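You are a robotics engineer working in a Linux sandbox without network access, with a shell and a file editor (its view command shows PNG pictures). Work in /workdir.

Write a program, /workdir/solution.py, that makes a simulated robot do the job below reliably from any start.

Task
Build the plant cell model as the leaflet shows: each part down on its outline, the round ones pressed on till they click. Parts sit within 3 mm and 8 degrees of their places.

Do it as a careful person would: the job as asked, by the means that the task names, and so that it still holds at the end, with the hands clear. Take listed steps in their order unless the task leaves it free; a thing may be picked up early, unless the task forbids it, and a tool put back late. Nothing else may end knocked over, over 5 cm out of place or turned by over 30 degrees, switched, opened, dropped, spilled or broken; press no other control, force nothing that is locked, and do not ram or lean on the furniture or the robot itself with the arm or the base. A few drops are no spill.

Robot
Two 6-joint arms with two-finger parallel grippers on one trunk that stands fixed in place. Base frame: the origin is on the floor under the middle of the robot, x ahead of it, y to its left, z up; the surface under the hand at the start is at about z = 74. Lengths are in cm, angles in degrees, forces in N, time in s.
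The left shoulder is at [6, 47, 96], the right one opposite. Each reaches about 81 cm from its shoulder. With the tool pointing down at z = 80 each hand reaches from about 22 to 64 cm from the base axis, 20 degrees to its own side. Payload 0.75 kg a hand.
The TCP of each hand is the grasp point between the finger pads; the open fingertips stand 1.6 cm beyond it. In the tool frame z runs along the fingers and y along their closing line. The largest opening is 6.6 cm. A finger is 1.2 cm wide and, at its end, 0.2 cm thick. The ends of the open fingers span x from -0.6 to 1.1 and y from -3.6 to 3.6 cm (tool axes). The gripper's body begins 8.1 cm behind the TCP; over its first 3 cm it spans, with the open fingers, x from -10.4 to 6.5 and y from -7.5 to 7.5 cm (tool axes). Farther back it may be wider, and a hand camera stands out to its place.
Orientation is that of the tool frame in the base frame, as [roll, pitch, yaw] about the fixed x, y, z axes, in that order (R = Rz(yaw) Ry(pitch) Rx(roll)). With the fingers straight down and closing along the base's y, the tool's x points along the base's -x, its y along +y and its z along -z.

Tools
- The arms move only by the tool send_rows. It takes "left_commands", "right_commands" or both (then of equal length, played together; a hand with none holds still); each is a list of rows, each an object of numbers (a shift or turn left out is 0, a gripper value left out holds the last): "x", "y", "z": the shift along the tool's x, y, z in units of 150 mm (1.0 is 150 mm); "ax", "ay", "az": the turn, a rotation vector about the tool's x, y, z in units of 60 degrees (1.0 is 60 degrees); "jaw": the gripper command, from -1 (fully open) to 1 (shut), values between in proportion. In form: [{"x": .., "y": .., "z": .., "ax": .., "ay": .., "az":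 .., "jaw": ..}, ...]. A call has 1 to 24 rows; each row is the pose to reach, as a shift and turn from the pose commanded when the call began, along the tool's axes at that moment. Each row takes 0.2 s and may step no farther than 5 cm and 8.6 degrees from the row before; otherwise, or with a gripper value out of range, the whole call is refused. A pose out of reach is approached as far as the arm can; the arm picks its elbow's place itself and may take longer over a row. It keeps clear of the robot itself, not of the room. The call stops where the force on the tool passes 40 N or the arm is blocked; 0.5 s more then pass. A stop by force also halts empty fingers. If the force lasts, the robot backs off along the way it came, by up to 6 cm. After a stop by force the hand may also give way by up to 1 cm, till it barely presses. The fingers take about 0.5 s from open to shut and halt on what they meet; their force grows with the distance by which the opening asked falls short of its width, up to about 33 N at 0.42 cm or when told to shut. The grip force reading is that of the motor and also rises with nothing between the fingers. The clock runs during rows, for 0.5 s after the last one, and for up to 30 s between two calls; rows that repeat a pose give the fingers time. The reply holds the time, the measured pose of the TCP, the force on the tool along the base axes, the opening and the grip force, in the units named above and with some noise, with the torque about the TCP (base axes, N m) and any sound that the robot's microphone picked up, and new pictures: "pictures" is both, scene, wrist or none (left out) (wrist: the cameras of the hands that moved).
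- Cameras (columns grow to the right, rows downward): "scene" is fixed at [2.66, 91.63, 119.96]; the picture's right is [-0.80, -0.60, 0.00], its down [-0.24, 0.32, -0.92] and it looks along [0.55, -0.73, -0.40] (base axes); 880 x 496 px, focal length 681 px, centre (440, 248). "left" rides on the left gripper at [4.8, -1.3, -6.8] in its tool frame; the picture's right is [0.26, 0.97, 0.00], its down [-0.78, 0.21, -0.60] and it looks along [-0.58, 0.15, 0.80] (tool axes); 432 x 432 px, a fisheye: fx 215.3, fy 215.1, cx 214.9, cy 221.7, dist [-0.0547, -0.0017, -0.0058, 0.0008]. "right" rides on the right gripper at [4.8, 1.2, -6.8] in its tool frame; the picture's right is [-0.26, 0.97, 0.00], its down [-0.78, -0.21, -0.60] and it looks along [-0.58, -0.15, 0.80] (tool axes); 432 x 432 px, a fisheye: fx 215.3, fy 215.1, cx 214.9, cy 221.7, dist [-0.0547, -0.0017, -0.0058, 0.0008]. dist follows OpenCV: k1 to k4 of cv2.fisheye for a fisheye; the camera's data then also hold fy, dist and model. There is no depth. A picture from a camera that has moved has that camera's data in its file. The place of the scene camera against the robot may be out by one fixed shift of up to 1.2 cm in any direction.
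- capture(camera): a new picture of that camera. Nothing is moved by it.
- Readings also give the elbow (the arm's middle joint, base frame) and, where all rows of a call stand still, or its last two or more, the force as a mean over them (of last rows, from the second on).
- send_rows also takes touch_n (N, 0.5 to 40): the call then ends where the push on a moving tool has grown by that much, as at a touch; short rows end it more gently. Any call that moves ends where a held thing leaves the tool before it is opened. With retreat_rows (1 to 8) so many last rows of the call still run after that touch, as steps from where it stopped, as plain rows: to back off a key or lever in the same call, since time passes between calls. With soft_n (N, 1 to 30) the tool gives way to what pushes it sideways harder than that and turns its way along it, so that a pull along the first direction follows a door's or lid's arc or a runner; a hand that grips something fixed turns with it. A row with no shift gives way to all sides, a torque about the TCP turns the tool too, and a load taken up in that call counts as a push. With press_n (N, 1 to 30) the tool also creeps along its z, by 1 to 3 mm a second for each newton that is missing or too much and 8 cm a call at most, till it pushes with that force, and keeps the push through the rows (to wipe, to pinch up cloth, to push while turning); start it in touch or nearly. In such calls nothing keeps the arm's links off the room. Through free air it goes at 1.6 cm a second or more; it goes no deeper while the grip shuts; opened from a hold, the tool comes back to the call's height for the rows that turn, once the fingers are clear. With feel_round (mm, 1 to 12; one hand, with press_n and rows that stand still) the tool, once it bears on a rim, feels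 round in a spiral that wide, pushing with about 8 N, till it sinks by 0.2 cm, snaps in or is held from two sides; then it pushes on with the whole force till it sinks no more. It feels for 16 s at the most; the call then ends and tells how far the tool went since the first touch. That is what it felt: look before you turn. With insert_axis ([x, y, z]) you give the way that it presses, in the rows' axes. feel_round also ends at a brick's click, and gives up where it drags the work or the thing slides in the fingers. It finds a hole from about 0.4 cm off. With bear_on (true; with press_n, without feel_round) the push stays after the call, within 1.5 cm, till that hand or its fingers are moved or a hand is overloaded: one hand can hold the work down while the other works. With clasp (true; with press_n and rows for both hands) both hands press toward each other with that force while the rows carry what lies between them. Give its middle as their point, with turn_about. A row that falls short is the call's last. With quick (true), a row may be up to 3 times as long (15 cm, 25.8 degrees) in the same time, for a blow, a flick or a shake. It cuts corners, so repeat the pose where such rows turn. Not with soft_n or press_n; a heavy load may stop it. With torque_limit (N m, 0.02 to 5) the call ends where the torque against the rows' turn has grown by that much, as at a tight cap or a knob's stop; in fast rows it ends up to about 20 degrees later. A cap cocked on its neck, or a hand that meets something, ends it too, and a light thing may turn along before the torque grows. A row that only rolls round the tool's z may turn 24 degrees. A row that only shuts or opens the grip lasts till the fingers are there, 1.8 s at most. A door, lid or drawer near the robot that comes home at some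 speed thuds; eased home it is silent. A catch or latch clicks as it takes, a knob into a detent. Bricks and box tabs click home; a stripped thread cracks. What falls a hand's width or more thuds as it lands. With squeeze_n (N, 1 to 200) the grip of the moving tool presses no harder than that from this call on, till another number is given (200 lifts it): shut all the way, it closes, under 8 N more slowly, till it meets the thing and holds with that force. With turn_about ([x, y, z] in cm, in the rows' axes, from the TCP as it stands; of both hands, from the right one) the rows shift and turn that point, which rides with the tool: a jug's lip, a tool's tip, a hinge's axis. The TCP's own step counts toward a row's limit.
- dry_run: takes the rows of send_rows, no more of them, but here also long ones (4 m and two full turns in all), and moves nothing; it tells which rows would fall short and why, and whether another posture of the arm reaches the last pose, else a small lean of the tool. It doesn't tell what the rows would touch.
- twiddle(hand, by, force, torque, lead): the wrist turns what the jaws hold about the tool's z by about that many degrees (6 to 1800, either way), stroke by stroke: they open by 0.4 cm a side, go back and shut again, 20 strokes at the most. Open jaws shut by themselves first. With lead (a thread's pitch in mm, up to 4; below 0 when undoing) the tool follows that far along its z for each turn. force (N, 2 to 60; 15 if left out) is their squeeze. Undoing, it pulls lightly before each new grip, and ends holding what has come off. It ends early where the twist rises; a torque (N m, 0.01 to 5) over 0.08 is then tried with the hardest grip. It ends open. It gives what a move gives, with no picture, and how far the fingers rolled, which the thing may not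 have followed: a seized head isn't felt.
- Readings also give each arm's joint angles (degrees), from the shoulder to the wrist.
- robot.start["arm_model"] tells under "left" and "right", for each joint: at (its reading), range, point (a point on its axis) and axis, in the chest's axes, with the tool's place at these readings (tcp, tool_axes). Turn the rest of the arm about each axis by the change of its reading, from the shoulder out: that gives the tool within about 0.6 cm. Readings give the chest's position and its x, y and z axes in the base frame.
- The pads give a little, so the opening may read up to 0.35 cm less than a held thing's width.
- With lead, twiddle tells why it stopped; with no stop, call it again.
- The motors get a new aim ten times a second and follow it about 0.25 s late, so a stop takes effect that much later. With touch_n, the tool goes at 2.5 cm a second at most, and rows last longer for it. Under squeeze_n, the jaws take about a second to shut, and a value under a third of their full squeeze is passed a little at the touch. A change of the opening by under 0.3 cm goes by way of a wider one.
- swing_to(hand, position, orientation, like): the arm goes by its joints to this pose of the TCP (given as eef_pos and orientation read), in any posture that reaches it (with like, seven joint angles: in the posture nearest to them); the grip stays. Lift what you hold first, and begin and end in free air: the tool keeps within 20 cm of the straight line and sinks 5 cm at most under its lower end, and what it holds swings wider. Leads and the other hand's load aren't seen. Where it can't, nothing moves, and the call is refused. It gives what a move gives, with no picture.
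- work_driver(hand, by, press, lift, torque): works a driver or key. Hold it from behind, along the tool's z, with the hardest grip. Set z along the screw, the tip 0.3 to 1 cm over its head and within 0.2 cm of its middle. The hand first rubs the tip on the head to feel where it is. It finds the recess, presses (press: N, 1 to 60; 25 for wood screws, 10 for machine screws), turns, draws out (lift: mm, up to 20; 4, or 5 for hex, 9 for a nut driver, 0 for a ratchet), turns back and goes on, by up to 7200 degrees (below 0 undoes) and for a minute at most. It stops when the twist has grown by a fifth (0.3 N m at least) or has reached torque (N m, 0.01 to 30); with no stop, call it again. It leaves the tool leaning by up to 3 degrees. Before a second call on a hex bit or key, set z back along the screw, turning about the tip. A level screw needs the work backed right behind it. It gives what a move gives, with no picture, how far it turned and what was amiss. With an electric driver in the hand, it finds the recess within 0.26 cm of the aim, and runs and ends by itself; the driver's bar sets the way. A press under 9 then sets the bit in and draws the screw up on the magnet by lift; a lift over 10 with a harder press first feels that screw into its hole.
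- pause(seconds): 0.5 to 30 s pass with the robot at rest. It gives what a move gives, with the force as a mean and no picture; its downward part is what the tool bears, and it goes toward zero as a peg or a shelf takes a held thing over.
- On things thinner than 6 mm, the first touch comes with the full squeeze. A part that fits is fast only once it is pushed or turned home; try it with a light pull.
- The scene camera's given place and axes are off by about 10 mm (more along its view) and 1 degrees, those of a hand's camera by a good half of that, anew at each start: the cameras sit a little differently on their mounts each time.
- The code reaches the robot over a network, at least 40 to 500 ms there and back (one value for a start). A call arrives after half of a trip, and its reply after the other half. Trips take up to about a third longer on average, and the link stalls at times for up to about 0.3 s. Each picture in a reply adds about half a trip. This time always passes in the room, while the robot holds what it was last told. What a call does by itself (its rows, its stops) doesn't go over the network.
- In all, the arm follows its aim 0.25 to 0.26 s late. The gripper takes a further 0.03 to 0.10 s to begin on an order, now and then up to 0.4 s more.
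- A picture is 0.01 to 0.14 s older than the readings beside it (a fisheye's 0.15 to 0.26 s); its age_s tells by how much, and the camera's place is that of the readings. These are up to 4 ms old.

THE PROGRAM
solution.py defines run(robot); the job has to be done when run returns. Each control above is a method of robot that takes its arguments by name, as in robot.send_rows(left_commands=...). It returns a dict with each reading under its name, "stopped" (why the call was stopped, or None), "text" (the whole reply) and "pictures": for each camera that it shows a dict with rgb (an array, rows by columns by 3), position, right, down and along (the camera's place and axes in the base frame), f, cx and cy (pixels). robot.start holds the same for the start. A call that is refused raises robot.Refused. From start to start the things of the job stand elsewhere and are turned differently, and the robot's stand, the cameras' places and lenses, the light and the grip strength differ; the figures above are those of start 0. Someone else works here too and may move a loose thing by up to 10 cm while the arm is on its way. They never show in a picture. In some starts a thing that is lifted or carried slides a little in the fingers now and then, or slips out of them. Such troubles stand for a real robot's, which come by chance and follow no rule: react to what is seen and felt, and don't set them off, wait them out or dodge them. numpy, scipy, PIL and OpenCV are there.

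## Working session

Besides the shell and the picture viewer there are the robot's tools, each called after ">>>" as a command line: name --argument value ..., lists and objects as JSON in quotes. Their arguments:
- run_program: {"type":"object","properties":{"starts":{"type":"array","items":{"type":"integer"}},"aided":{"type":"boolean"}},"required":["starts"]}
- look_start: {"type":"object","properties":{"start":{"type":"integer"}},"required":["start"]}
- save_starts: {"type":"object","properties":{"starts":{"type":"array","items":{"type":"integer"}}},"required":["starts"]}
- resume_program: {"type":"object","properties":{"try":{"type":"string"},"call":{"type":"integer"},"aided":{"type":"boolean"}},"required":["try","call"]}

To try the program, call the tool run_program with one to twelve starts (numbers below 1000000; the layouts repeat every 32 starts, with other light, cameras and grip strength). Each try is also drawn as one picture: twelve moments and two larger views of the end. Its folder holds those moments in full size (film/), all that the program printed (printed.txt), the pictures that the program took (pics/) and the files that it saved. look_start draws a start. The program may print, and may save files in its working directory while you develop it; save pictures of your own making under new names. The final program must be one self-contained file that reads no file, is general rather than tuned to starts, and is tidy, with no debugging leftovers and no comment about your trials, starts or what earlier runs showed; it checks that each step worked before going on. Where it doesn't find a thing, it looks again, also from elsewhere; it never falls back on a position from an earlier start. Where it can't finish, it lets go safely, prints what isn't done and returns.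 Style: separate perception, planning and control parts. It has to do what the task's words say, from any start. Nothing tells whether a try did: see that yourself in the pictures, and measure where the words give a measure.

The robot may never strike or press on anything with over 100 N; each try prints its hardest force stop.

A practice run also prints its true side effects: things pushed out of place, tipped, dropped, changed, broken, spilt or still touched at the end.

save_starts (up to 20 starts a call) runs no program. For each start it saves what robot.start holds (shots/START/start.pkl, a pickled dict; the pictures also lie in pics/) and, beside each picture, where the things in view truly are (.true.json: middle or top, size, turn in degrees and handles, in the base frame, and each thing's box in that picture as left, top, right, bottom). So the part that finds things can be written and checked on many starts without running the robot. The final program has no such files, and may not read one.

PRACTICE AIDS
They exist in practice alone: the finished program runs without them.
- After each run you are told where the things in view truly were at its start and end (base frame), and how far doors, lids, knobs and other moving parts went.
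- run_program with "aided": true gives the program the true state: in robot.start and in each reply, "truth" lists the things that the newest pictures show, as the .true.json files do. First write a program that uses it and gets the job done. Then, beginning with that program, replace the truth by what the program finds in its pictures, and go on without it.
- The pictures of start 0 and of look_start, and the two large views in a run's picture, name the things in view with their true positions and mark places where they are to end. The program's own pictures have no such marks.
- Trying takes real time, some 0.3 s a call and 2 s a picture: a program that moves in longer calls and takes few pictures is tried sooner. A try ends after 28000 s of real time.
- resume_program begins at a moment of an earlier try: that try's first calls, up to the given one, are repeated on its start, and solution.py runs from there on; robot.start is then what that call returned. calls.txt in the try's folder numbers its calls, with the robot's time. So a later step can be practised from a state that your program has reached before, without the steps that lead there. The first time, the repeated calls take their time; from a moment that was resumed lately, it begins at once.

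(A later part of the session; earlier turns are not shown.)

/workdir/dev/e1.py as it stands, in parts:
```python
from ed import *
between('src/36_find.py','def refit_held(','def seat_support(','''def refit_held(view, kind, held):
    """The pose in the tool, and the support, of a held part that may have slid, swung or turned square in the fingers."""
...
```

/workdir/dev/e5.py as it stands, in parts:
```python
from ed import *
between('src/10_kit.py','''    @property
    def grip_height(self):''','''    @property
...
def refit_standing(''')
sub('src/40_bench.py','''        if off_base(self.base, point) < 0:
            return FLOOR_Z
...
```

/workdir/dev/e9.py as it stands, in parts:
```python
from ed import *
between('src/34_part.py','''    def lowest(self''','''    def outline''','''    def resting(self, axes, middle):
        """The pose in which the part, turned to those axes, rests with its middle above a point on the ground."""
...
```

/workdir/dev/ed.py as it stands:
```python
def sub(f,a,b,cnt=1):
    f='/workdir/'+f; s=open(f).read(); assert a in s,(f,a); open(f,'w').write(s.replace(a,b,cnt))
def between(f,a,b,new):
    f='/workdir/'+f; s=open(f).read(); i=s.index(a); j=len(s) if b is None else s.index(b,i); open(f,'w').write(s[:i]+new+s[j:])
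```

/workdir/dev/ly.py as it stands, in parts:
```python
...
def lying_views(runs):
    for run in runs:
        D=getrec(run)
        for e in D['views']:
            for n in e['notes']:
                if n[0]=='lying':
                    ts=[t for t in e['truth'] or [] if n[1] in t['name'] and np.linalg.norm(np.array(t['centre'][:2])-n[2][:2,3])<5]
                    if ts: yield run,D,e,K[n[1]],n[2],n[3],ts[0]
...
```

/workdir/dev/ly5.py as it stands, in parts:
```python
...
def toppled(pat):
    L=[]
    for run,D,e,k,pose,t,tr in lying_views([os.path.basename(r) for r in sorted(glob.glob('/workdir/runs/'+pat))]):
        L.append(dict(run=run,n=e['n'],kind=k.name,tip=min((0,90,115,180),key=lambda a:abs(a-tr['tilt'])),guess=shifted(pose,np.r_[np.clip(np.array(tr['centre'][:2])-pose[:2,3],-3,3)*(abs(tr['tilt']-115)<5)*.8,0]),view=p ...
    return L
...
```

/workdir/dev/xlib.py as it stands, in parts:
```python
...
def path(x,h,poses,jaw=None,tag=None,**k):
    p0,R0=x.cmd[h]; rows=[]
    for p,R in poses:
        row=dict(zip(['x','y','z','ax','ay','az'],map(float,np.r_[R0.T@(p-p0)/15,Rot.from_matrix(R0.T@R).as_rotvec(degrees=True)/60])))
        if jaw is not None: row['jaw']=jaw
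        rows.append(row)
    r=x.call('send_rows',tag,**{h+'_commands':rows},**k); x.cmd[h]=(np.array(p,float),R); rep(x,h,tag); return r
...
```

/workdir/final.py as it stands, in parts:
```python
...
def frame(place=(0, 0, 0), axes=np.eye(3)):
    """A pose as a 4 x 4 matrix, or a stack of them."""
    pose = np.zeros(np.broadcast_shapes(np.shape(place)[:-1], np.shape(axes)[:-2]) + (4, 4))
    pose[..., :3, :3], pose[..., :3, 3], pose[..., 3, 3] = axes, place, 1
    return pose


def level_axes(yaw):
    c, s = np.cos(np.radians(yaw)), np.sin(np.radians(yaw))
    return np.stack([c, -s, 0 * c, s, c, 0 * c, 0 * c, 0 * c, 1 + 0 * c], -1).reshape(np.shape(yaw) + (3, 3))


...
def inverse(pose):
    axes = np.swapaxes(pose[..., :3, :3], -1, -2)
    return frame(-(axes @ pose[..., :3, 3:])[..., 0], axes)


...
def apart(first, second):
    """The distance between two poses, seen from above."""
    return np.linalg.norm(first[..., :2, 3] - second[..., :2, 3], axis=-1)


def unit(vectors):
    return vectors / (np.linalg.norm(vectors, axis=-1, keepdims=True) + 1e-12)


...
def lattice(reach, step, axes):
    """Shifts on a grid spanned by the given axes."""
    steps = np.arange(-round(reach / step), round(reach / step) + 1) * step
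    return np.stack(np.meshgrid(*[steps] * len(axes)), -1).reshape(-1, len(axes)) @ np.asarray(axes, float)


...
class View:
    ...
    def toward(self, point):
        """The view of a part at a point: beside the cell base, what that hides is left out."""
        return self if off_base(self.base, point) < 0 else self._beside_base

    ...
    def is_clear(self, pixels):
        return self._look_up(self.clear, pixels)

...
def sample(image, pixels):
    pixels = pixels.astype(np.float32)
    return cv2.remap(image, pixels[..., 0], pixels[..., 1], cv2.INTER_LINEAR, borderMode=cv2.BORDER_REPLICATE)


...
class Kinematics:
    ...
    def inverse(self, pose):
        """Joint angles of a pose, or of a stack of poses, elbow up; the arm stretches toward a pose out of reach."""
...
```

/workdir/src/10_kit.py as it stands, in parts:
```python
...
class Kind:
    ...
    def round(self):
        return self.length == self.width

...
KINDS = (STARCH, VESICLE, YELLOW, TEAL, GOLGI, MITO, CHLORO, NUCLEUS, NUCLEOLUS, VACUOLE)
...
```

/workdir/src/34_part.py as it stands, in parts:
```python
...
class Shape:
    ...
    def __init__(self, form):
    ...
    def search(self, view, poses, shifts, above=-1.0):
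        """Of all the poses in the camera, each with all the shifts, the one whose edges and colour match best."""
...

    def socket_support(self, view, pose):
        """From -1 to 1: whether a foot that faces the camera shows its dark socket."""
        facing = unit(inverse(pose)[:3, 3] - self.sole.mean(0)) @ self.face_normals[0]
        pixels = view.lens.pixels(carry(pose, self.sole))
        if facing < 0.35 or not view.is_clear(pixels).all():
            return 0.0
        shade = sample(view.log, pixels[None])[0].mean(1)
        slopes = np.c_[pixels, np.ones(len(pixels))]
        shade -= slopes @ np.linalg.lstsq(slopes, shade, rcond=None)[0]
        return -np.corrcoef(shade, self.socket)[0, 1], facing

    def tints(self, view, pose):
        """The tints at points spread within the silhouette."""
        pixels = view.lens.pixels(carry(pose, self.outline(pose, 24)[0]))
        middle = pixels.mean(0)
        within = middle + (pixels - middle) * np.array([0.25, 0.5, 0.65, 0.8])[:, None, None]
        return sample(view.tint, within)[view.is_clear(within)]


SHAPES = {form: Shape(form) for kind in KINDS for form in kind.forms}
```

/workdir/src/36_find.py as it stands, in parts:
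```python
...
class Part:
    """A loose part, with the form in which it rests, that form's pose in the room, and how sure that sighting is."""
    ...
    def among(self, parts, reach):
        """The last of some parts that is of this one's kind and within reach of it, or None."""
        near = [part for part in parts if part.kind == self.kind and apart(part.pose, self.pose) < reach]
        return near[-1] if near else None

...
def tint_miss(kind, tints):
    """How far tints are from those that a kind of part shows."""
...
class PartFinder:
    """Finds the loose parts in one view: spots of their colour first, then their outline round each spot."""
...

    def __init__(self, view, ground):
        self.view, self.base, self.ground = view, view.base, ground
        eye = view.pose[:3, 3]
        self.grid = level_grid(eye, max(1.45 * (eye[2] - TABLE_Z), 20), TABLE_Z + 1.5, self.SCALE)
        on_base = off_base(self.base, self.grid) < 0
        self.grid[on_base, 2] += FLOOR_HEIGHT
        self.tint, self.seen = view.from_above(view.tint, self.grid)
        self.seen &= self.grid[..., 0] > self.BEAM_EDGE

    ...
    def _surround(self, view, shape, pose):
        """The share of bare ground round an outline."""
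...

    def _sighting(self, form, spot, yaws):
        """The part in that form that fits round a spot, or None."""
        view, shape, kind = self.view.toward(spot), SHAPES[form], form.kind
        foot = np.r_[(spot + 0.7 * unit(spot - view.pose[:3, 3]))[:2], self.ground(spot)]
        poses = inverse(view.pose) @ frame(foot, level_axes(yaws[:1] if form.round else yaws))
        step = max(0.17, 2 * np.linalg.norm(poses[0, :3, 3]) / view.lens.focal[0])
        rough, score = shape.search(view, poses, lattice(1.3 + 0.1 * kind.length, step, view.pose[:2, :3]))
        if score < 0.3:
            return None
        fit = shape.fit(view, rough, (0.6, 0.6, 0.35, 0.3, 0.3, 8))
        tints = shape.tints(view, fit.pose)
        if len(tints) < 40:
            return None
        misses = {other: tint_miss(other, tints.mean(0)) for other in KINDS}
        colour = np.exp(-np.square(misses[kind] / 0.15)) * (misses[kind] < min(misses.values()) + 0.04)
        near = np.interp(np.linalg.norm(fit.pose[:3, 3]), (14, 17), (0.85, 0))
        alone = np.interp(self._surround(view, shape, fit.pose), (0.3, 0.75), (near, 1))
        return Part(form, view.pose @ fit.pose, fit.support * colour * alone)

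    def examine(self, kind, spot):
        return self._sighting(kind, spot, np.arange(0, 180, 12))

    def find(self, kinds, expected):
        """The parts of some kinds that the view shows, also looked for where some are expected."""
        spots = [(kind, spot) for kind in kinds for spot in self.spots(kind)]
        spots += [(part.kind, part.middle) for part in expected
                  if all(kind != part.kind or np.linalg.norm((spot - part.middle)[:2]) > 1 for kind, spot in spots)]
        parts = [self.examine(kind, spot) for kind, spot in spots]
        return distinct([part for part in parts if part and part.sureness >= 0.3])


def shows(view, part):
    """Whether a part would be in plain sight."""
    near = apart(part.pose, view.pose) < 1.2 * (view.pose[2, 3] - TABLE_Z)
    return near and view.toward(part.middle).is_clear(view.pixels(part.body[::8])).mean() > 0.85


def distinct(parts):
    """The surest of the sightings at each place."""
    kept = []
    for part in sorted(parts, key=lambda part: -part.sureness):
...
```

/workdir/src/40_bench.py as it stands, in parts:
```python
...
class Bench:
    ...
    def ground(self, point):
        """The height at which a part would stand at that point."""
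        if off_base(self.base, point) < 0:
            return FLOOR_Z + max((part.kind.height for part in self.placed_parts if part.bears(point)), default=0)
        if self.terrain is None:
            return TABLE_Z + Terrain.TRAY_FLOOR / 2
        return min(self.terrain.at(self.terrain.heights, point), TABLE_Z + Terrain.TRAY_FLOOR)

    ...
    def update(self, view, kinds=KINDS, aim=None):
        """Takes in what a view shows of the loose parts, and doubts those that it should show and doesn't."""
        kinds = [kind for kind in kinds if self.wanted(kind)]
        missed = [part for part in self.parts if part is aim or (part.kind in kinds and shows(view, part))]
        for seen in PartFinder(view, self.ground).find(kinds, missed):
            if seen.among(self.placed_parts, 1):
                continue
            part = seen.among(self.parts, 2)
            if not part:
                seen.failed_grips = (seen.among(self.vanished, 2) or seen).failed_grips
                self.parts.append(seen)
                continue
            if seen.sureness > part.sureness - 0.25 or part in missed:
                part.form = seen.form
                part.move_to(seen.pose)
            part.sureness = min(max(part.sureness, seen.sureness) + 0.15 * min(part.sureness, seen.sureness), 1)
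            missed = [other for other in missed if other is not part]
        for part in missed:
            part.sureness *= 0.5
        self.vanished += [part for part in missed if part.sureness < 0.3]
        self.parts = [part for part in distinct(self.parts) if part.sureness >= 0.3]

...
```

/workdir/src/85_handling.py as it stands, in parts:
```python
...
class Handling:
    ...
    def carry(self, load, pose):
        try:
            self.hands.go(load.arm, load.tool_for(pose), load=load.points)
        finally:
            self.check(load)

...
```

```bash
cd /workdir; cat src/20_geom.py | sed -n 1,140p; sed -n 1,231p src/30_view.py
```

```text
# ======================================================================
# Geometry
# ======================================================================

def turn(vector):
    """Rotation matrix of a rotation vector in degrees."""
    return cv2.Rodrigues(np.radians(np.asarray(vector, float)))[0]


def turn_of(matrix):
    """Rotation vector, in degrees, of a rotation matrix."""
    return Rotation.from_matrix(matrix[:3, :3]).as_rotvec(degrees=True)


def frame(place=(0, 0, 0), axes=np.eye(3)):
    """A pose as a 4 x 4 matrix, or a stack of them."""
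    pose = np.zeros(np.broadcast_shapes(np.shape(place)[:-1], np.shape(axes)[:-2]) + (4, 4))
    pose[..., :3, :3], pose[..., :3, 3], pose[..., 3, 3] = axes, place, 1
    return pose


def level_axes(yaw):
    c, s = np.cos(np.radians(yaw)), np.sin(np.radians(yaw))
    return np.stack([c, -s, 0 * c, s, c, 0 * c, 0 * c, 0 * c, 1 + 0 * c], -1).reshape(np.shape(yaw) + (3, 3))


def level_frame(x, y, z, yaw):
    return frame((x, y, z), level_axes(yaw))


def levelled(pose, z):
    return level_frame(*pose[:2, 3], z, yaw_of(pose))


def twist(step):
    """Pose of six numbers: a shift and a rotation vector."""
    return frame(step[:3], turn(step[3:]))


def twist_of(pose):
    return np.r_[pose[:3, 3], turn_of(pose)]


def inverse(pose):
    axes = np.swapaxes(pose[..., :3, :3], -1, -2)
    return frame(-(axes @ pose[..., :3, 3:])[..., 0], axes)


def carry(pose, points):
    return np.asarray(points, float) @ pose[:3, :3].T + pose[:3, 3]


def shifted(pose, shift):
    return frame(pose[..., :3, 3] + shift, pose[..., :3, :3])


def raised(pose, height):
    return shifted(pose, (0, 0, height))


def apart(first, second):
    """The distance between two poses, seen from above."""
    return np.linalg.norm(first[..., :2, 3] - second[..., :2, 3], axis=-1)


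def unit(vectors):
    return vectors / (np.linalg.norm(vectors, axis=-1, keepdims=True) + 1e-12)


def wrap(angle, period=360.0):
    return (angle + period / 2) % period - period / 2


def bearing(vector):
    return np.degrees(np.arctan2(vector[1], vector[0]))


def yaw_of(pose):
    return bearing(pose[:2, 0])


def lean_of(pose):
    return np.degrees(np.arccos(np.clip(pose[..., 2, 2], -1, 1)))


def heading_vector(heading):
    return level_axes(heading)[..., 0]


def tool_axes(heading, tilt=0.0):
    """Fingers down, camera looking toward heading; a tilt points the fingers that way too."""
    c, s = np.cos(np.radians(tilt)), np.sin(np.radians(tilt))
    tilted = np.stack([-c, 0 * c, s, 0 * c, 1 + 0 * c, 0 * c, -s, 0 * c, -c], -1)
    return level_axes(heading) @ tilted.reshape(np.shape(tilt) + (3, 3))


def heading_of(tool):
    return np.degrees(np.arctan2(-tool[..., 0, 1], tool[..., 1, 1]))


def tilt_of(tool):
    return 180 - lean_of(tool)


def oval(half_length, half_width, power, count):
    """Evenly spaced points and unit tangents of a superellipse, counter-clockwise."""
    angle = np.linspace(0, 2 * np.pi, 720, endpoint=False)
    c, s = np.cos(angle), np.sin(angle)
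    radius = (abs(c) ** power + abs(s) ** power) ** (-1 / power)
    points = np.c_[half_length * radius * c, half_width * radius * s, 0 * c]
    along = np.r_[0, np.cumsum(np.linalg.norm(np.diff(points, axis=0), axis=1))]
    index = np.searchsorted(along, np.linspace(0, along[-1], count, endpoint=False))
    return points[index], unit(points[(index + 1) % 720] - points[index - 1])


def octagon(half_length, half_width, corner):
    a, b, c = half_length, half_width, corner
    return np.array([[a, b - c], [a - c, b], [c - a, b], [-a, b - c],
                     [-a, c - b], [c - a, -b], [a - c, -b], [a, c - b]])


def lattice(reach, step, axes):
    """Shifts on a grid spanned by the given axes."""
    steps = np.arange(-round(reach / step), round(reach / step) + 1) * step
    return np.stack(np.meshgrid(*[steps] * len(axes)), -1).reshape(-1, len(axes)) @ np.asarray(axes, float)


def base_corners(base):
    return carry(base, np.c_[octagon(*BASE_HALF, BASE_CORNER), np.zeros(8)])


def off_base(base, points):
    """How far outside the cell base's edge each point is, seen from above; below 0 within it."""
    x, y = np.moveaxis(abs(carry(inverse(base), points)[..., :2]) - BASE_HALF, -1, 0)
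    return np.maximum(np.maximum(x, y), (x + y + BASE_CORNER) / np.sqrt(2))


# ======================================================================
# Perception: pictures
# ======================================================================

class Lens:
    """A hand camera's fisheye, between camera axes and pixels."""

    def __init__(self, picture):
        self.focal = np.array([picture["f"], picture.get("fy", picture["f"])])
        self.centre = np.array([picture["cx"], picture["cy"]])
        self.dist = np.asarray(picture["dist"], float)
        self.height, self.width = picture["rgb"].shape[:2]
        columns, rows = np.meshgrid(np.arange(self.width), np.arange(self.height))
        self.all_rays = self.rays(np.stack([columns, rows], -1)).astype(np.float32)
        self.field = self.in_field(np.stack([columns, rows], -1))

    def in_field(self, pixels):
        return np.hypot(pixels[..., 0] - self.width / 2, pixels[..., 1] - self.height / 2) < self.width / 2 - 7

    def _stretch(self, angle):
        square, k = angle * angle, self.dist
        return 1 + square * (k[0] + square * (k[1] + square * (k[2] + square * k[3])))

    def pixels(self, points):
        across = np.hypot(points[..., 0], points[..., 1]) + 1e-12
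        angle = np.minimum(np.arctan2(across, points[..., 2]), 1.7)
        return points[..., :2] * (angle * self._stretch(angle) / across)[..., None] * self.focal + self.centre

    def rays(self, pixels):
        flat = (np.asarray(pixels, float) - self.centre) / self.focal
        radius = np.linalg.norm(flat, axis=-1) + 1e-12
        angle = radius
        for _ in range(8):
            angle = np.minimum(radius / self._stretch(angle), 1.7)
        return np.concatenate([flat * (np.sin(angle) / radius)[..., None], np.cos(angle)[..., None]], -1)


class Fingers:
    """The two wedge-shaped fingers as a hand's camera sees them."""

    TIP = 1.6

    def __init__(self, mount, gap):
        self.mount, self.gap = mount, gap

    def hide(self, points, margin=0.08):
        """Whether a finger is in front of each point given in the camera's axes."""
        normals = np.array([[0, 0, 1], [-1, 0, 0.36], [1, 0, 0.2], [0, -1, -0.1], [0, 1, 0.44]], np.float32)
        bounds = self.TIP * normals[:, 2] + (0, 0.17, 0.82, -self.gap / 2, self.gap / 2 + 0.18) + margin
        hidden = False
        for side in (1, -1):
            faces = normals * (1, side, 1)
            room = (bounds - faces @ self.mount[:3, 3]).astype(np.float32)
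            rate = points @ (faces @ self.mount[:3, :3]).T.astype(np.float32) + 1e-9
            enter = np.where(rate < 0, room / rate, 0).max(-1)
            leave = np.where(rate > 0, room / rate, 1).min(-1)
            hidden = hidden | (np.maximum(enter, 0) < np.minimum(leave, 1))
        return hidden


class View:
    """One picture of a hand's camera, with the best known poses of that camera and of the cell base."""

    WOOD = np.array([0.23, -0.42, 4.75], np.float32)
    FLOOR_TINT = np.array([-0.2, 0.07, 0.3], np.float32)

    def __init__(self, rgb, lens, pose, fingers, base):
        self.rgb = rgb.astype(np.float32)
        self.log = np.log(self.rgb + 8)
        self.lens, self.pose, self.fingers, self.base = lens, pose, fingers, base
        self.finger_mask = fingers.hide(30 * lens.all_rays)
        self.clear = lens.field & ~self.finger_mask

    @cached_property
    def tint(self):
        """Each pixel's redness, blueness and brightness against the wood, whatever the camera's white balance."""
        red, green, blue = np.moveaxis(self.log, -1, 0)
        tint = np.stack([red - green, blue - green, self.log.mean(-1)], -1) - self.WOOD
        on_floor = self._off_base(FLOOR_Z) < 0
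        misses = (tint - on_floor[..., None] * self.FLOOR_TINT)[::4, ::4][self.clear[::4, ::4]]
        cast = np.zeros(3, np.float32)
        for spread in (0.15, 0.1, 0.07, 0.05, 0.05):
            weights = np.exp(-0.5 * np.square((misses - cast) / (spread, 1.5 * spread, 0.5)).sum(1)) + 1e-9
            cast = (weights @ misses / weights.sum()).astype(np.float32)
        return tint - cast

    @cached_property
    def grain(self):
        """The edges' directions as vectors at twice their angle, about 1 long on any clear edge."""
        smooth = cv2.GaussianBlur(self.log, (0, 0), 0.9)
        right, down = (cv2.Sobel(smooth, cv2.CV_32F, *order, scale=0.125) for order in ((1, 0), (0, 1)))
        right, down = (slope - 0.55 * slope.mean(-1, keepdims=True) for slope in (right, down))
        xx, xy, yy = (right * right).sum(-1), (right * down).sum(-1), (down * down).sum(-1)
        return np.stack([xx - yy, 2 * xy], -1) / (xx + yy + 0.022 ** 2)[..., None]

    def colouring(self, kind):
        """From 0 to 1: how far each pixel's tint has gone from the wood's toward that of a kind of part."""
        wanted = kind.tint.astype(np.float32)
        return np.clip(self.tint @ wanted / (wanted @ wanted), 0, 1) * self.clear

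    def edginess(self, pixels, normals):
        """From -1 to 1: how plainly an edge with that normal runs through each pixel."""
        grain = sample(self.grain, pixels.reshape(-1, pixels.shape[-2], 2)).reshape(pixels.shape)
        return grain[..., 0] * (normals[:, 0] ** 2 - normals[:, 1] ** 2) + grain[..., 1] * 2 * normals.prod(1)

    def pixels(self, points):
        return self.lens.pixels(carry(inverse(self.pose), points))

    def _off_base(self, height):
        """How far outside the cell base each pixel's ray comes down to a height."""
        rays = self.lens.all_rays @ self.pose[:3, :3].T
        lengths = (height - self.pose[2, 3]) / np.minimum(rays[..., 2:], -1e-3)
        return off_base(self.base, self.pose[:3, 3] + lengths * rays)

    @cached_property
    def _beside_base(self):
        view = copy(self)
        view.tint, view.grain = self.tint, self.grain
        view.clear = self.clear & (self._off_base(FLOOR_Z + RIM_HEIGHT) > 0.3)
        return view

    def toward(self, point):
        """The view of a part at a point: beside the cell base, what that hides is left out."""
        return self if off_base(self.base, point) < 0 else self._beside_base

    def _look_up(self, mask, pixels):
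        index = np.round(pixels).astype(int)
        return mask[np.clip(index[..., 1], 0, self.lens.height - 1), np.clip(index[..., 0], 0, self.lens.width - 1)]

    def is_clear(self, pixels):
        return self._look_up(self.clear, pixels)

    def before_fingers(self, pixels, points):
        """Whether points in the camera's axes, at those pixels, stand out against a finger behind them."""
        return self._look_up(self.finger_mask, pixels) & ~self.fingers.hide(points)

    def cover(self, points):
        """Marks as hidden all that lies behind a convex body, given by points in the room."""
        mask = np.zeros(self.clear.shape, np.uint8)
        cv2.fillConvexPoly(mask, cv2.convexHull(np.round(self.pixels(points)).astype(np.int32)), 1)
        self.clear &= cv2.dilate(mask, np.ones((7, 7))) == 0

    def from_above(self, image, points):
        """One of the view's images at a grid of points in the room, and where they are seen."""
        pixels = self.pixels(points)
        return sample(image, pixels), self.is_clear(pixels)


def level_grid(middle, half, height, scale):
    """Points of a level square, scale to the cm: columns run along x, rows along y."""
    steps = np.arange(-round(half * scale), round(half * scale) + 1) / scale
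    x, y = np.meshgrid(middle[0] + steps, middle[1] + steps)
    return np.stack([x, y, np.full_like(x, height)], -1)


def sample(image, pixels):
    pixels = pixels.astype(np.float32)
    return cv2.remap(image, pixels[..., 0], pixels[..., 1], cv2.INTER_LINEAR, borderMode=cv2.BORDER_REPLICATE)


def profiles(image, pixels, normals, offsets):
    """Picture values along each normal, averaged over three parallel lines."""
    lines = pixels[:, None] + offsets[None, :, None] * normals[:, None]
    sideways = np.c_[-normals[:, 1], normals[:, 0]][:, None]
    return sum(sample(image, lines + k * sideways) for k in (-1, 0, 1)) / 3


def peak_near(response, index):
    """Sub-sample place of the maximum of each row next to index."""
    rows = np.arange(len(index))
    index = np.clip(index, 3, response.shape[1] - 4)
    index = index - 2 + np.argmax(np.stack([response[rows, index + k] for k in range(-2, 3)], 1), 1)
    before, here, after = (response[rows, index + k] for k in (-1, 0, 1))
    return index + np.clip(0.5 * (before - after) / np.minimum(before - 2 * here + after, -1e-9), -1, 1)


def edge_normals(lens, pose, points, tangents):
    """Pixels of a model's edge points and the edges' normals in the picture."""
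    pixels = lens.pixels(carry(pose, points))
    along = unit(lens.pixels(carry(pose, points + 0.01 * tangents)) - pixels)
    return pixels, np.c_[-along[:, 1], along[:, 0]]


def edge_gradients(lens, pose, points, normals):
    """Pixels of model points, and how they move along their normals with a twist of the model."""
    seen = carry(pose, points)
    pixels = lens.pixels(seen)
    slope = np.stack([((lens.pixels(seen + 1e-3 * axis) - pixels) * normals).sum(1) * 1e3
                      for axis in pose[:3, :3].T], 1)
    return pixels, np.c_[slope, np.radians(np.cross(points, slope))]


@dataclass
class Edges:
    """Points on a model's edges, their normals in a picture, where it shows them, and with what weight."""
    points: np.ndarray
    normals: np.ndarray
    found: np.ndarray
    weights: np.ndarray

    @staticmethod
    def join(groups):
        return Edges(*map(np.concatenate, zip(*((one.points, one.normals, one.found, one.weights) for one in groups))))


@dataclass
class Fit:
    """A model's pose in the camera, and how many of its visible edge points lie on edges."""
    pose: np.ndarray
    hits: int
    visible: int

    @property
    def support(self):
        return self.hits / max(self.visible, 1)


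def fit_edges(lens, pose, edges, scale, guess, spread):
    """Robustly fits a pose in the camera to edges, and tells which of them it meets.

    The pose is held to a guess within a spread: six twists of the model, or their sizes along its own axes.
    """
    spread = np.diag(spread) if np.ndim(spread) == 1 else spread
    prior, misses = np.linalg.inv(spread.T @ spread), np.full(len(edges.points), np.inf)
    for _ in range(4 if len(edges.points) >= 8 else 0):
        pixels, jacobian = edge_gradients(lens, pose, edges.points, edges.normals)
        misses = ((edges.found - pixels) * edges.normals).sum(1)
        trust = edges.weights / (1 + np.square(misses / scale)) ** 2 / scale ** 2
        pull = jacobian.T @ (trust * misses) + prior @ twist_of(inverse(pose) @ guess)
        pose = pose @ twist(np.linalg.solve(jacobian.T @ (jacobian * trust[:, None]) + prior, pull))
    return pose, (abs(misses) < 1.0) & (edges.weights > 0.09)
```

```bash
cd /workdir; cat src/80_skills.py; cat dev/trace.py
```

```text
# ======================================================================
# Control: looking round
# ======================================================================

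class Setback(Exception):
    """A step didn't work; what is known of the table has been brought up to date."""


class Hands:
    """Both arms at the table: one works while the other waits aside.

    The first search for the cell base is centred on the middle of the area that both arms reach.
    """

    WORK_AREA = level_frame(48, 0, FLOOR_Z, 0)

    def __init__(self, robot):
        self.ear = Ear()
        self.arms = [Arm(robot, "right", self.ear), Arm(robot, "left", self.ear)]
        self.bench = Bench(self.WORK_AREA)
        self.tracker = BaseTracker()
        self.active = None

    @staticmethod
    def _parking(arm):
        return frame((30, 42 * arm.outward, 97), tool_axes(0))

    def wake(self):
        for arm in self.arms:
            arm.swing(raised(arm.tool, 2))
        self.active = self.arms[1]
        self.park()
        self.active = self.arms[0]

    @property
    def in_turn(self):
        """The arm at work, then the other."""
        return sorted(self.arms, key=lambda arm: arm is not self.active)

    def park(self):
        if self.active:
            self.go(self.active, self._parking(self.active), WIDEST_GAP)
            self.active = None

    def try_go(self, arm, goal, gap=None, load=np.zeros((0, 3))):
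        """Takes a hand to a pose, over all that is known to be in the way; False if it was stopped."""
        if arm is not self.active:
            self.park()
            self.active = arm
        height = 85.0
        if self.bench.terrain:
            height = max(min(arm.tool[2, 3], goal[2, 3]), 80.0)
            path = arm.arc(*(raised(end, max(height - end[2, 3], 0)) for end in (arm.tool, goal)))
            path[:, 2, 3] = height
            height += np.clip(1.3 - Obstacles(self.bench).headroom(path, gap or arm.gap, load), 0, 12)
        return arm.travel(goal, height, gap)

    def go(self, arm, goal, gap=None, load=np.zeros((0, 3))):
        if not self.try_go(arm, goal, gap, load):
            raise Setback(f"the {arm.side} hand was stopped on its way")

    def look(self, arm):
        return arm.shoot(self.bench.base)

    def see_base(self, view, anew=False):
        """The base's pose as a view shows it, or None."""
        fit = (self.tracker.discover if anew else self.tracker.locate)(view, self.bench.placed)
        if fit is None:
            return None
        view.base = self.bench.base = levelled(view.pose @ fit.pose, FLOOR_Z)
        return view.pose @ fit.pose

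    def find_base(self, arm, load=None):
        """The base's pose, seen from where the hand is or else from higher up."""
        for lookout in (None, (44, 14, 94), (44, 0, 94), (50, 28, 94)):
            if lookout:
                place = np.multiply(lookout, (1, arm.outward, 1))
                self.try_go(arm, frame(place, tool_axes(arm.heading_to(place), 10)))
            view = self.look(arm)
            if load:
                view.cover(load.body)
            base = self.see_base(view)
            if base is not None:
                return base
        raise Setback("the cell base wasn't found")

    def look_at(self, point, swivel=0.0):
        """A close view of a point on the table, from as near above it as an arm comes."""
        arm = self.active if self.active and abs(point[1]) < 8 else self.arms[int(point[1] > 0)]
        heading, backs = arm.heading_to(point), np.arange(-10, 40, 2)
        places = np.r_[point[:2], max(point[2] + 6, 83)] - backs[:, None] * heading_vector(heading)
        tools = frame(places, tool_axes(heading + swivel, np.minimum(backs, 20)))
        costs = np.maximum(strain(arm, tools) + Obstacles(self.bench).cost(tools, [WIDEST_GAP]), 4)
        if costs.min() < 12:
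            self.try_go(arm, tools[np.argmin(costs + 0.01 * abs(backs - 0.5))], WIDEST_GAP)
        return self.look(arm)


class Survey:
    """Finds the cell base, calibrates both arms on it, and maps the table."""

    STATIONS = ((38, 10, -15), (54, 22, 10), (62, 44, 10), (38, 46, -15))
    CALIBRATION_VIEWS = ((-70, 0, 84), (0, 0, 90), (0, 30, 85), (100, 0, 84), (150, -20, 86),
                         (45, 30, 84), (-45, 30, 84), (0, 15, 83), (125, -25, 85))

    def __init__(self, hands):
        self.hands, self.bench = hands, hands.bench
        self.calibration = Calibration([arm.model for arm in hands.arms])

    def _tour(self, height=95.0, heading=0.0):
        """Views of the whole table."""
        for arm, (x, y, tilt) in itertools.product(self.hands.in_turn, self.STATIONS):
            if self.hands.try_go(arm, frame((x, y * arm.outward, height), tool_axes(heading * arm.outward, tilt))):
                yield self.hands.look(arm)

    def _calibrate_arm(self, arm):
        """Sights the base in several postures of the arm."""
        sighted = 0
        for swivel, tilt, height in self.CALIBRATION_VIEWS:
            heading = arm.heading_to(self.bench.base[:3, 3])
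            tool = frame((*self.bench.base[:2, 3], height), tool_axes(heading + swivel * arm.outward, tilt))
            tool = shifted(tool, -4 * heading_vector(heading))
            while np.linalg.norm(arm.kinematics.wrist(tool)) > 57:
                tool = shifted(tool, -heading_vector(heading))
            if sighted == 5 or not self.hands.try_go(arm, tool):
                continue
            fit = self.hands.tracker.locate(self.hands.look(arm), [])
            if fit and fit.hits > 220:
                if apart(arm.camera @ fit.pose, self.bench.base) > (6, 3, 1.5, 1.5, 1.5)[sighted]:
                    self.calibration.note_base_moved()
                self.calibration.add_sight(arm.model, arm.joints, fit.pose)
                self.calibration.solve()
                self.bench.base = levelled(arm.camera @ fit.pose, FLOOR_Z)
                sighted += 1
        if sighted < 3:
            raise Setback(f"the {arm.side} hand didn't see enough of the cell base")

    def calibrate(self):
        views = itertools.chain(self._tour(), self._tour(90, -35), self._tour(90, 35))
        if all(self.hands.see_base(view, anew=True) is None for view in views):
            raise Setback("the cell base wasn't found")
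        for arm in self.hands.in_turn:
            self._calibrate_arm(arm)

    def map_table(self):
        views = []
        for view in self._tour():
            self.hands.see_base(view)
            self.bench.update(view)
            views.append(view)
        if len(views) < len(self.STATIONS):
            raise Setback("the table couldn't be looked over")
        self.bench.terrain = Terrain(views, self.bench.loose_parts)

    def _search_views(self, kind):
        """Views of where parts of a kind were last seen, then of the whole table, then of the cell base."""
        unsure = [part for part in self.bench.vanished + self.bench.parts if part.kind == kind and part.sureness <= 0.5]
        for part in unsure[:-4:-1]:
            yield from (self.hands.look_at(part.middle, swivel) for swivel in (0, 50, -50))
        yield from self._tour(92, -25)
        yield from self._tour(88, 25)
        yield from (self.hands.look_at(corner) for corner in base_corners(self.bench.base))

    def look_for(self, kind):
        """Looks round until all the loose parts of a kind are surely known, or there is nowhere left to look."""
        views = self._search_views(kind)
        while len(self.bench.sure(kind)) < self.bench.wanted(kind) and (view := next(views, None)):
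            self.bench.update(view)

    def look_over(self, pull):
        """Looks for parts on the strip of table over which the cell base is to be drawn."""
        self.hands.go(pull.arm, frame((38, pull.start[1, 3], 92), tool_axes(0, -15)))
        view = self.hands.look(pull.arm)
        self.hands.see_base(view)
        self.bench.update(view)
        if apart(self.bench.base, pull.start) > 1.5:
            raise Setback("the cell base has moved")

    def inspect(self):
        """Looks the model over, and opens the slots again on which the parts plainly don't sit."""
        doubts = dict.fromkeys(self.bench.placed, 0)
        for swivel in (0, 0, 40, -40, 0, 70, -70):
            if not doubts:
                return
            view = self.hands.look_at((self.bench.base @ min(doubts, key=doubts.get).pose)[:3, 3], swivel)
            base = self.hands.see_base(view)
            if base is None:
                continue
            for slot in [slot for slot in doubts if shows(view, Part(slot.kind, base @ slot.pose))]:
                doubts[slot] += 1
                if seat_support(view, slot.kind, base @ slot.pose) > (0.35 if slot.kind.round else 0.6):
                    del doubts[slot]
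        for slot in [slot for slot, count in doubts.items() if count > 2]:
            self.bench.reopen(slot)
# ---- development only ----
import pickle, time, traceback
np.set_printoptions(precision=2,suppress=True,linewidth=220)
LIMIT=950
class Rec:
    def __init__(s,robot): s._r=robot; s.start=robot.start; s.Refused=robot.Refused; s.f=open('log.txt','w',buffering=1); s.truth=robot.start.get('truth'); s.t0=time.time(); s.clock=0; s.n=0; s.calls=[]; s.views=[]; s.last={}
    def __getattr__(s,n):
        f=getattr(s._r,n)
        def g(**k):
            if s.n>LIMIT: raise RuntimeError('too long')
            r=f(**k); s.n+=1; s.clock=r.get('clock',s.clock)
            if n!='capture': s.last=r
            s.calls.append((n,k,{a:b for a,b in r.items() if a not in('pictures','truth') and (a!='text' or 'press_n' in k)}))
            if n=='capture': s.truth=r.get('truth')
            o=[v for a,v in r.items() if 'out of reach' in a]
            if r.get('stopped') or r.get('heard') or o: s.p('   !',n,(r.get('stopped') or '').split(': ',1)[-1][:50],r.get('heard') or '',*o)
            return r
        return g
    def p(s,*a): print(f'{s.n:4d} {s.clock:4.0f}',*a,file=s.f)
R=None; BLD=None
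def _wrap(owner,name,before=None,after=None):
    f=owner[name] if isinstance(owner,dict) else getattr(owner,name)
    def g(*a,**k):
        if before: before(*a,**k)
        try: r=f(*a,**k)
        except Setback as e:
            if not hasattr(e,'told'): e.told=1; R.p('SETBACK',name,e)
            raise
        if after: after(r,*a,**k)
        return r
    if isinstance(owner,dict): owner[name]=g
    else: setattr(owner,name,g)
def _pose(T): return f"({T[0,3]:.1f},{T[1,3]:.1f},{T[2,3]:.2f} y{yaw_of(T):.0f} l{lean_of(T):.0f})"
def _tool(T): h=heading_of(T); return f"h{h:.0f} t{np.degrees(np.arctan2(T[:2,2]@heading_vector(h)[:2],-T[2,2])):.0f}"
def _true(kind,T):
    kind=kind.upright or kind
    ts=[t for t in R.truth or [] if kind.name in t['name']]
    if not ts: return ''
    t=min(ts,key=lambda t:np.linalg.norm(np.array(t['centre'])-T[:3,3])); B=[b for b in R.truth if 'base' in b['name']]
    s=f"TRUE {t['centre'][:2]} z{t['foot_top_z'][0]} y{t['yaw']:.0f} l{t['tilt']}"
    if B:
        c=carry(inverse(level_frame(*B[0]['centre'][:2],76,B[0]['yaw'])),t['centre']); sl=min([x for x in SLOTS if x.kind==kind],key=lambda x:np.hypot(x.x-c[0],x.y-c[1]))
        if np.hypot(sl.x-c[0],sl.y-c[1])<3: s+=f" slot{c[:2]-(sl.x,sl.y)} {wrap(t['yaw']-B[0]['yaw']-sl.yaw,180):.0f}"
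    return s
def _shot(r,arm,base):
    import inspect
    R.views.append(dict(n=R.n,h=arm.side,rgb=r.rgb.astype(np.uint8),joints=arm.joints,gap=arm.gap,values=arm.model.values.copy(),given=arm.model.given_mount,base=BLD.bench.base.copy(),placed=[SLOTS.index(x) for x in BLD.bench.placed],truth=R.truth,by=[f.function for f in inspect.stack(0)[1:9] if f.function not in('g','look')][:3],notes=[]))
def _note(*a): R.views[-1]['notes'].append(a)
_wrap(Arm,'shoot',after=_shot)
def _survey(r,s):
    R.p('base',_pose(s.bench.base),'sights',len(s.calibration.sights),'worst',np.sort(abs(s.calibration._misses(np.concatenate([m.values for m in s.calibration.models]))))[-3:])
    for k in KINDS: R.p('  ',k.name[:6],*[f"{_pose(p.pose)}{p.sureness:.2f}" for p in s.bench.parts if p.kind==k])
_wrap(Survey,'map_table',after=_survey)
_wrap(Survey,'look_for',before=lambda s,k:len(s.bench.sure(k))<s.bench.wanted(k) and R.p('LOOK FOR',k.name))
_wrap(Survey,'inspect',before=lambda s:R.p('INSPECT'),after=lambda r,s:R.p('INSPECTED',len(s.bench.placed)))
_wrap(PullPlanner,'best',after=lambda r,s:R.p('pull',round(r.distance,1),r.arm and r.arm.side,[p.kind.name for p in (r.blockers(s.bench) if r.distance else [])]))
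_wrap(Handling,'pull_base',after=lambda r,s,p:R.p('pulled',_pose(s.bench.base)))
_wrap(Handling,'take',before=lambda s,p:R.p('TAKE',(f'~{p.part.form.tipped}' if p.part.form.tipped else '')+p.part.kind.name,p.arm.side,_pose(p.part.pose),_tool(p.part.pose@p.grip),f"skew {wrap(bearing(-p.grip[:2,0]),180)*(not p.part.kind.round):.0f} gap {p.gap:.1f}/{p.height} cost {p.cost:.1f}"),after=lambda r,s,p:R.p('  held',r.held[:3,3],'gap',r.arm.gap))
def _rs(r,v,kind,guess,*a): _note('standing',kind.name+(f'~{kind.tipped}' if kind.tipped else ''),guess,r[0],r[1]); R.p('    stand',R.views[-1]['by'][0][:9],twist_of(inverse(guess)@r[0])[[0,1,2,5]],f'{r[1]:.2f}',_pose(r[0]),_true(kind,r[0]))
_wrap(globals(),'refit_standing',after=_rs)
def _rh(r,v,kind,held): _note('held',kind.name,held,r[0],r[1]); R.p('    inhand',twist_of(inverse(held)@r[0]),f'{r[1]:.2f}')
_wrap(globals(),'refit_held',after=_rh)
def _loc(r,s,v,*a):
    if r is None: R.p('    NO BASE')
    else: _note('base',r.pose,r.hits,r.support); R.fit=r
_wrap(BaseTracker,'locate',after=_loc)
_wrap(Fitting,'_sight',after=lambda r,s:R.p('    sight',s.load.miss(s.goal),R.fit.hits,f'{R.fit.support:.2f}'))
_wrap(Fitting,'run',before=lambda s:R.p('FIT',SLOTS.index(s.slot),_tool(s.load.tool_for(s.goal))),after=lambda r,s:R.p('  OK' if s.slot in s.bench.placed else '  NOT OK',SLOTS.index(s.slot),_true(s.slot.kind,s.goal)))
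FIT=None
_wrap(Fitting,'_enter',before=lambda s:globals().__setitem__('FIT',s),after=lambda r,s:r and R.p('    lower 0',s.load.miss(s.goal)[:3],R.last[s.arm.side+'_wrist_force']))
_wrap(Arm,'sink',before=lambda s,*a:R.p('    hover',FIT.load.miss(FIT._hover)[:3]),after=lambda r,s,*a:R.p('    lower 1',FIT.load.miss(FIT.goal)[:3],R.last[s.side+'_wrist_force']))
_wrap(Arm,'feel_in',after=lambda r,s,f:R.p('    feel',f,[v for k,v in R.last.items() if 'went since' in k]))
_wrap(Arm,'settle',after=lambda r,s,p,pt,*a,**k:R.p('    settle',carry(s.tool,pt)-carry(p,pt)))
_wrap(Handling,'set_down',before=lambda s,l,p:R.p('SET',_pose(p),_tool(l.tool_for(p))))
_wrap(globals(),'seat_support',after=lambda r,*a:R.p('    seat',round(r,2)))
_wrap(Handling,'check')
_wrap(Handling,'press_again',before=lambda s,l,sl:R.p('SETBACK (info) press again',sl.kind.name))
for _n in('_fill','_advance','_move_part','_bring_base_in_reach'): _wrap(Builder,_n)
_wrap(Builder,'build',before=lambda s:globals().__setitem__('BLD',s))
_run=run
def run(robot):
    global R
    R=Rec(robot)
    try: _run(R)
    except BaseException: R.p(traceback.format_exc()); print('CRASH')
    finally:
        R.p('END placed',len(BLD.bench.placed),'real',round(time.time()-R.t0),'cpu',round(time.process_time()),'pics',len(R.views))
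        st={k:v for k,v in robot.start.items()}
        pickle.dump(dict(start=st,views=R.views,calls=R.calls),open('rec.pkl','wb'))
```

```bash
cd /workdir/dev; cat > lz0.py <<'E'
from ly import *
import collections
c=collections.defaultdict(list)
for run,D,e,k,pose,t,tr in lying_views([os.path.basename(r) for r in sorted(glob.glob('/workdir/runs/03[01]_*'))]):
    c[k.name,run].append((tr['tilt'],tr['centre'][2],tr['foot_top_z'],round(float(np.linalg.norm(np.array(tr['centre'][:2])-pose[:2,3])),1)))
for k in sorted(c): print(k,c[k][0],len(c[k]),len({x[0] for x in c[k]}))
E
python3 lz0.py; ls /workdir/runs | tail -12; cat /workdir/shots/26/pics/*left*.true.json | python3 -c "
import sys,json
d=json.load(sys.stdin)
for t in (d if isinstance(d,list) else d.get('things',d)):
    if 'vesicle' in str(t): print(t)"
```

```text
('golgi body', '030_start2') (90, 75.9, [74.5, 77.4], 0.5) 7 1
('golgi body', '030_start4') (90, 75.3, [73.9, 76.8], 1.2) 7 1
('mitochondrion', '030_start1') (90, 75.4, [74.6, 76.3], 0.3) 7 1
('mitochondrion', '030_start4') (90, 74.8, [74.0, 75.7], 0.8) 7 1
('mitochondrion', '030_start7') (90, 74.8, [74.0, 75.7], 0.9) 7 1
('nucleolus', '030_start1') (116, 74.9, [73.4, 76.4], 0.8) 7 1
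('nucleolus', '030_start2') (85, 75.5, [74.3, 76.7], 0.1) 7 1
('nucleolus', '030_start7') (90, 74.9, [73.6, 76.1], 1.1) 7 1
('starch grain', '030_start1') (114, 75.7, [74.1, 77.3], 0.7) 7 1
('starch grain', '030_start2') (90, 75.7, [74.2, 77.2], 0.3) 7 1
('starch grain', '030_start4') (114, 75.7, [74.2, 77.2], 1.6) 7 1
('starch grain', '030_start7') (114, 75.1, [73.3, 76.9], 1.3) 7 1
('teal reticulum', '030_start1') (90, 75.7, [74.6, 76.8], 0.3) 7 1
('teal reticulum', '030_start2') (90, 75.7, [74.6, 76.8], 0.8) 7 1
('teal reticulum', '030_start4') (90, 75.1, [74.0, 76.2], 0.6) 7 1
('teal reticulum', '030_start7') (90, 75.7, [74.6, 76.8], 1.2) 7 1
('vesicle', '030_start1') (86, 74.8, [73.7, 75.9], 0.2) 7 1
('vesicle', '030_start2') (90, 75.4, [74.4, 76.4], 0.7) 7 1
('vesicle', '030_start4') (86, 74.8, [73.7, 75.9], 0.3) 7 1
('vesicle', '030_start7') (90, 74.8, [73.7, 75.9], 0.2) 7 1
('yellow reticulum', '030_start1') (90, 74.9, [74.0, 75.9], 0.8) 7 1
('yellow reticulum', '030_start2') (90, 75.5, [74.6, 76.5], 0.2) 7 1
('yellow reticulum', '030_start7') (90, 75.5, [74.6, 76.5], 0.7) 7 1
028_start24
028_start25
028_start26
028_start27
028_start28
028_start29
028_start30
028_start31
030_start1
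030_start2
030_start4
030_start7
{'name': 'red vesicle', 'centre': [37.2, 35.7, 74.8], 'size': [1.6, 1.6, 1.8], 'yaw': -103.0, 'tilt': 90, 'foot_top_z': [73.8, 75.7], 'box': [197, 141, 207, 152]}
{'name': 'red vesicle', 'centre': [69.0, -39.8, 74.9], 'size': [1.6, 1.6, 1.8], 'yaw': 127.0, 'tilt': 0, 'foot_top_z': [74.0, 75.8], 'box': [6, 200, 10, 206]}
```

```bash
cd /workdir/dev; cat > e40.py <<'E'
from ed import *
between('src/34_part.py','    def socket_support(','    def tints(','''    def socket_support(self, view, pose):
        """From about -0.5 to 0.5: how plainly the foot shows its dark socket; 0 if it is turned away."""
        facing = unit(inverse(pose)[:3, 3] - self.sole.mean(0)) @ self.face_normals[0]
        pixels = view.lens.pixels(carry(pose, self.sole))
        clear, match = view.is_clear(pixels), 0.3
        if clear.mean() > 0.8:
            shade = sample(view.log, pixels[None, clear])[0].mean(1)
            slopes = np.c_[pixels[clear], np.ones(len(shade))]
            shade -= slopes @ np.linalg.lstsq(slopes, shade, rcond=None)[0]
            match = -unit(shade) @ unit(self.socket[clear] - self.socket[clear].mean())
        return (match - 0.5) * np.clip((facing - 0.3) / 0.2, 0, 1)

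''')
between('src/36_find.py','    def _sighting(','def shows(','''    def _sighting(self, form, spot, yaws):
        """The part in that form that fits round a spot, or None."""
        view, shape, kind = self.view.toward(spot), SHAPES[form], form.kind
        foot = np.r_[(spot + 0.7 * unit(spot - view.pose[:3, 3]))[:2], self.ground(spot)]
        poses = inverse(view.pose) @ frame(foot, level_axes(yaws[:1] if form.round else yaws))
        step = max(0.17, 2 * np.linalg.norm(poses[0, :3, 3]) / view.lens.focal[0])
        rough, score = shape.search(view, poses, lattice(1.3 + 0.1 * kind.length, step, view.pose[:2, :3]))
        if score < 0.3:
            return None
        fit = shape.fit(view, rough, (0.6, 0.6, 0.35, 0.3, form.rocking, 8))
        tints = shape.tints(view, fit.pose)
        if len(tints) < 40:
            return None
        misses = {other: tint_miss(other, tints.mean(0)) for other in KINDS}
        colour = np.exp(-np.square(misses[kind] / 0.15)) * (misses[kind] < min(misses.values()) + 0.04)
        near = np.interp(np.linalg.norm(fit.pose[:3, 3]), (14, 17), (0.85, 0))
        alone = np.interp(self._surround(view, shape, fit.pose), (0.3, 0.75), (near, 1))
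        part = Part(form, view.pose @ fit.pose, fit.support * colour * alone)
        if form.tipped:
            as_known = any(other.form == form and apart(other.pose, part.pose) < 2
                           and other.pose[:3, 0] @ part.pose[:3, 0] > 0.7 for other in self.known)
            part.sureness *= (1.05 if as_known else 0.93) + self._is_close(spot) * shape.socket_support(view, fit.pose)
        return part

    def _is_close(self, spot):
        return np.linalg.norm(spot - self.view.pose[:3, 3]) < 20

    def _sightings(self, kind, spot):
        """The forms that fit round a spot; only a close view tells anew whether a part has toppled."""
        known = Part(kind, frame(spot)).among(self.known, 2)
        forms = kind.forms if self._is_close(spot) else {kind, known.form if known else kind}
        return [self._sighting(form, spot, half + np.arange(0, 180, 12))
                for form in forms for half in range(0, form.period, 180)]

    def find(self, kinds, expected):
        """The parts of some kinds that the view shows, also looked for where some are expected."""
        spots = [(kind, spot) for kind in kinds for spot in self.spots(kind)]
        spots += [(part.kind, part.middle) for part in expected
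                  if all(kind != part.kind or np.linalg.norm((spot - part.middle)[:2]) > 1 for kind, spot in spots)]
        parts = [part for kind, spot in spots for part in self._sightings(kind, spot)]
        return distinct([part for part in parts if part and part.sureness >= 0.3])


''')
sub('src/36_find.py','''    def __init__(self, view, ground):
        self.view, self.base, self.ground = view, view.base, ground
''','''    def __init__(self, view, ground, known):
        self.view, self.base, self.ground, self.known = view, view.base, ground, known
''')
sub('src/40_bench.py','PartFinder(view, self.ground).find','PartFinder(view, self.ground, self.parts).find')
sub('src/10_kit.py','''    @property
    def round(self):''','''    @property
    def rocking(self):
        """By how much it may rest tipped more or less than that."""
        return 4.0 if self.tipped else 0.3

    @property
    def round(self):''')
E
cat ed.py; python3 e40.py; cat rec.py | head -50; cat load.py | head -30
```

```text
def sub(f,a,b,cnt=1):
    f='/workdir/'+f; s=open(f).read(); assert a in s,(f,a); open(f,'w').write(s.replace(a,b,cnt))
def between(f,a,b,new):
    f='/workdir/'+f; s=open(f).read(); i=s.index(a); j=len(s) if b is None else s.index(b,i); open(f,'w').write(s[:i]+new+s[j:])
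from show import *
def getrec(run):
    D=pickle.load(open(f'/workdir/runs/{run}/rec.pkl','rb')); st=D['start']
    D['kin']={h:Kinematics(st['arm_model'][h],np.array(st['chest position'])) for h in ('left','right')}
    D['lens']={h:getlens(st['pictures'][h]) for h in ('left','right')}
    D['byn']={e['n']:e for e in D['views']}
    return D
def rmodel(D,e):
    m=ArmModel(D['kin'][e['h']],e['given']); m.values=e['values']; return m
def rview(D,e):
    m=rmodel(D,e); return View(e['rgb'],D['lens'][e['h']],m.camera(e['joints']),Fingers(m.mount,e['gap']),e['base'])
def rpic(D,e,s=2,box=(60,60,372,372),g=.8,notes=True):
    v=rview(D,e); o=np.array(box[:2])
    im=big((e['rgb'][box[1]:box[3],box[0]:box[2]]/255.)**g*255,s)
    for n in e['notes'] if notes else ():
        if n[0] in('standing','held'):
            k=K[n[1]]; pose=inverse(v.pose)@n[3] if n[0]=='standing' else inverse(v.fingers.mount)@n[3]
            dots(im,v.lens.pixels(carry(pose,SHAPES[k].edges(pose)[0]))-o,s,(0,255,255),.7)
        if n[0]=='base':
            dots(im,v.lens.pixels(carry(n[1],TR.outline[::2]))-o,s,(255,0,255),.5)
    cv2.putText(im,f"{e['n']} {e['by'][0]}",(2,12),0,.45,(0,0,255),1); return im
TR=BaseTracker()
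if __name__=='__main__':
    D=getrec(sys.argv[1]); ns=[int(a) for a in sys.argv[4:]]; cols=int(sys.argv[2]); s=float(sys.argv[3])
    box=tuple(map(int,os.environ.get('BOX','60,60,372,372').split(',')))
    es=[min(D['views'],key=lambda e:abs(e['n']-n)) for n in ns]
    save('r',grid([rpic(D,e,s,box,notes=not os.environ.get('RAW')) for e in es],cols))
import glob,pickle,time,json,os,sys
for _f in sorted(glob.glob('/workdir/src/*.py')): exec(compile(open(_f).read(),_f,'exec'))
np.set_printoptions(precision=2,suppress=True,linewidth=200)
def cam_pose(p):
    u,_,vt=np.linalg.svd(np.array([p['right'],p['down'],p['along']],float).T); return frame(p['position'],u@vt)
_L={}
def getlens(p):
    k=(p['f'],p['cx'],p['cy'])
    if k not in _L: _L[k]=Lens(p)
    return _L[k]
def save(n,im): cv2.imwrite('/workdir/v/'+n+'.png',np.ascontiguousarray(np.clip(im,0,255).astype(np.uint8)[...,::-1]))
def grid(ims,cols):
    ims=list(ims)
    while len(ims)%cols: ims.append(np.zeros_like(ims[0]))
    return np.vstack([np.hstack(ims[i:i+cols]) for i in range(0,len(ims),cols)])
def big(rgb,s=2): return cv2.resize(np.clip(rgb,0,255).astype(np.uint8),None,fx=s,fy=s,interpolation=cv2.INTER_CUBIC)
def dots(im,uv,s=2,col=(0,0,255),r=1):
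    for u in np.reshape(uv,(-1,2)):
        if np.isfinite(u).all() and abs(u).max()<2000: cv2.circle(im,tuple(np.int32(((u+.5)*s-.5)*16)),int(r*16),col,-1,cv2.LINE_AA,4)
```

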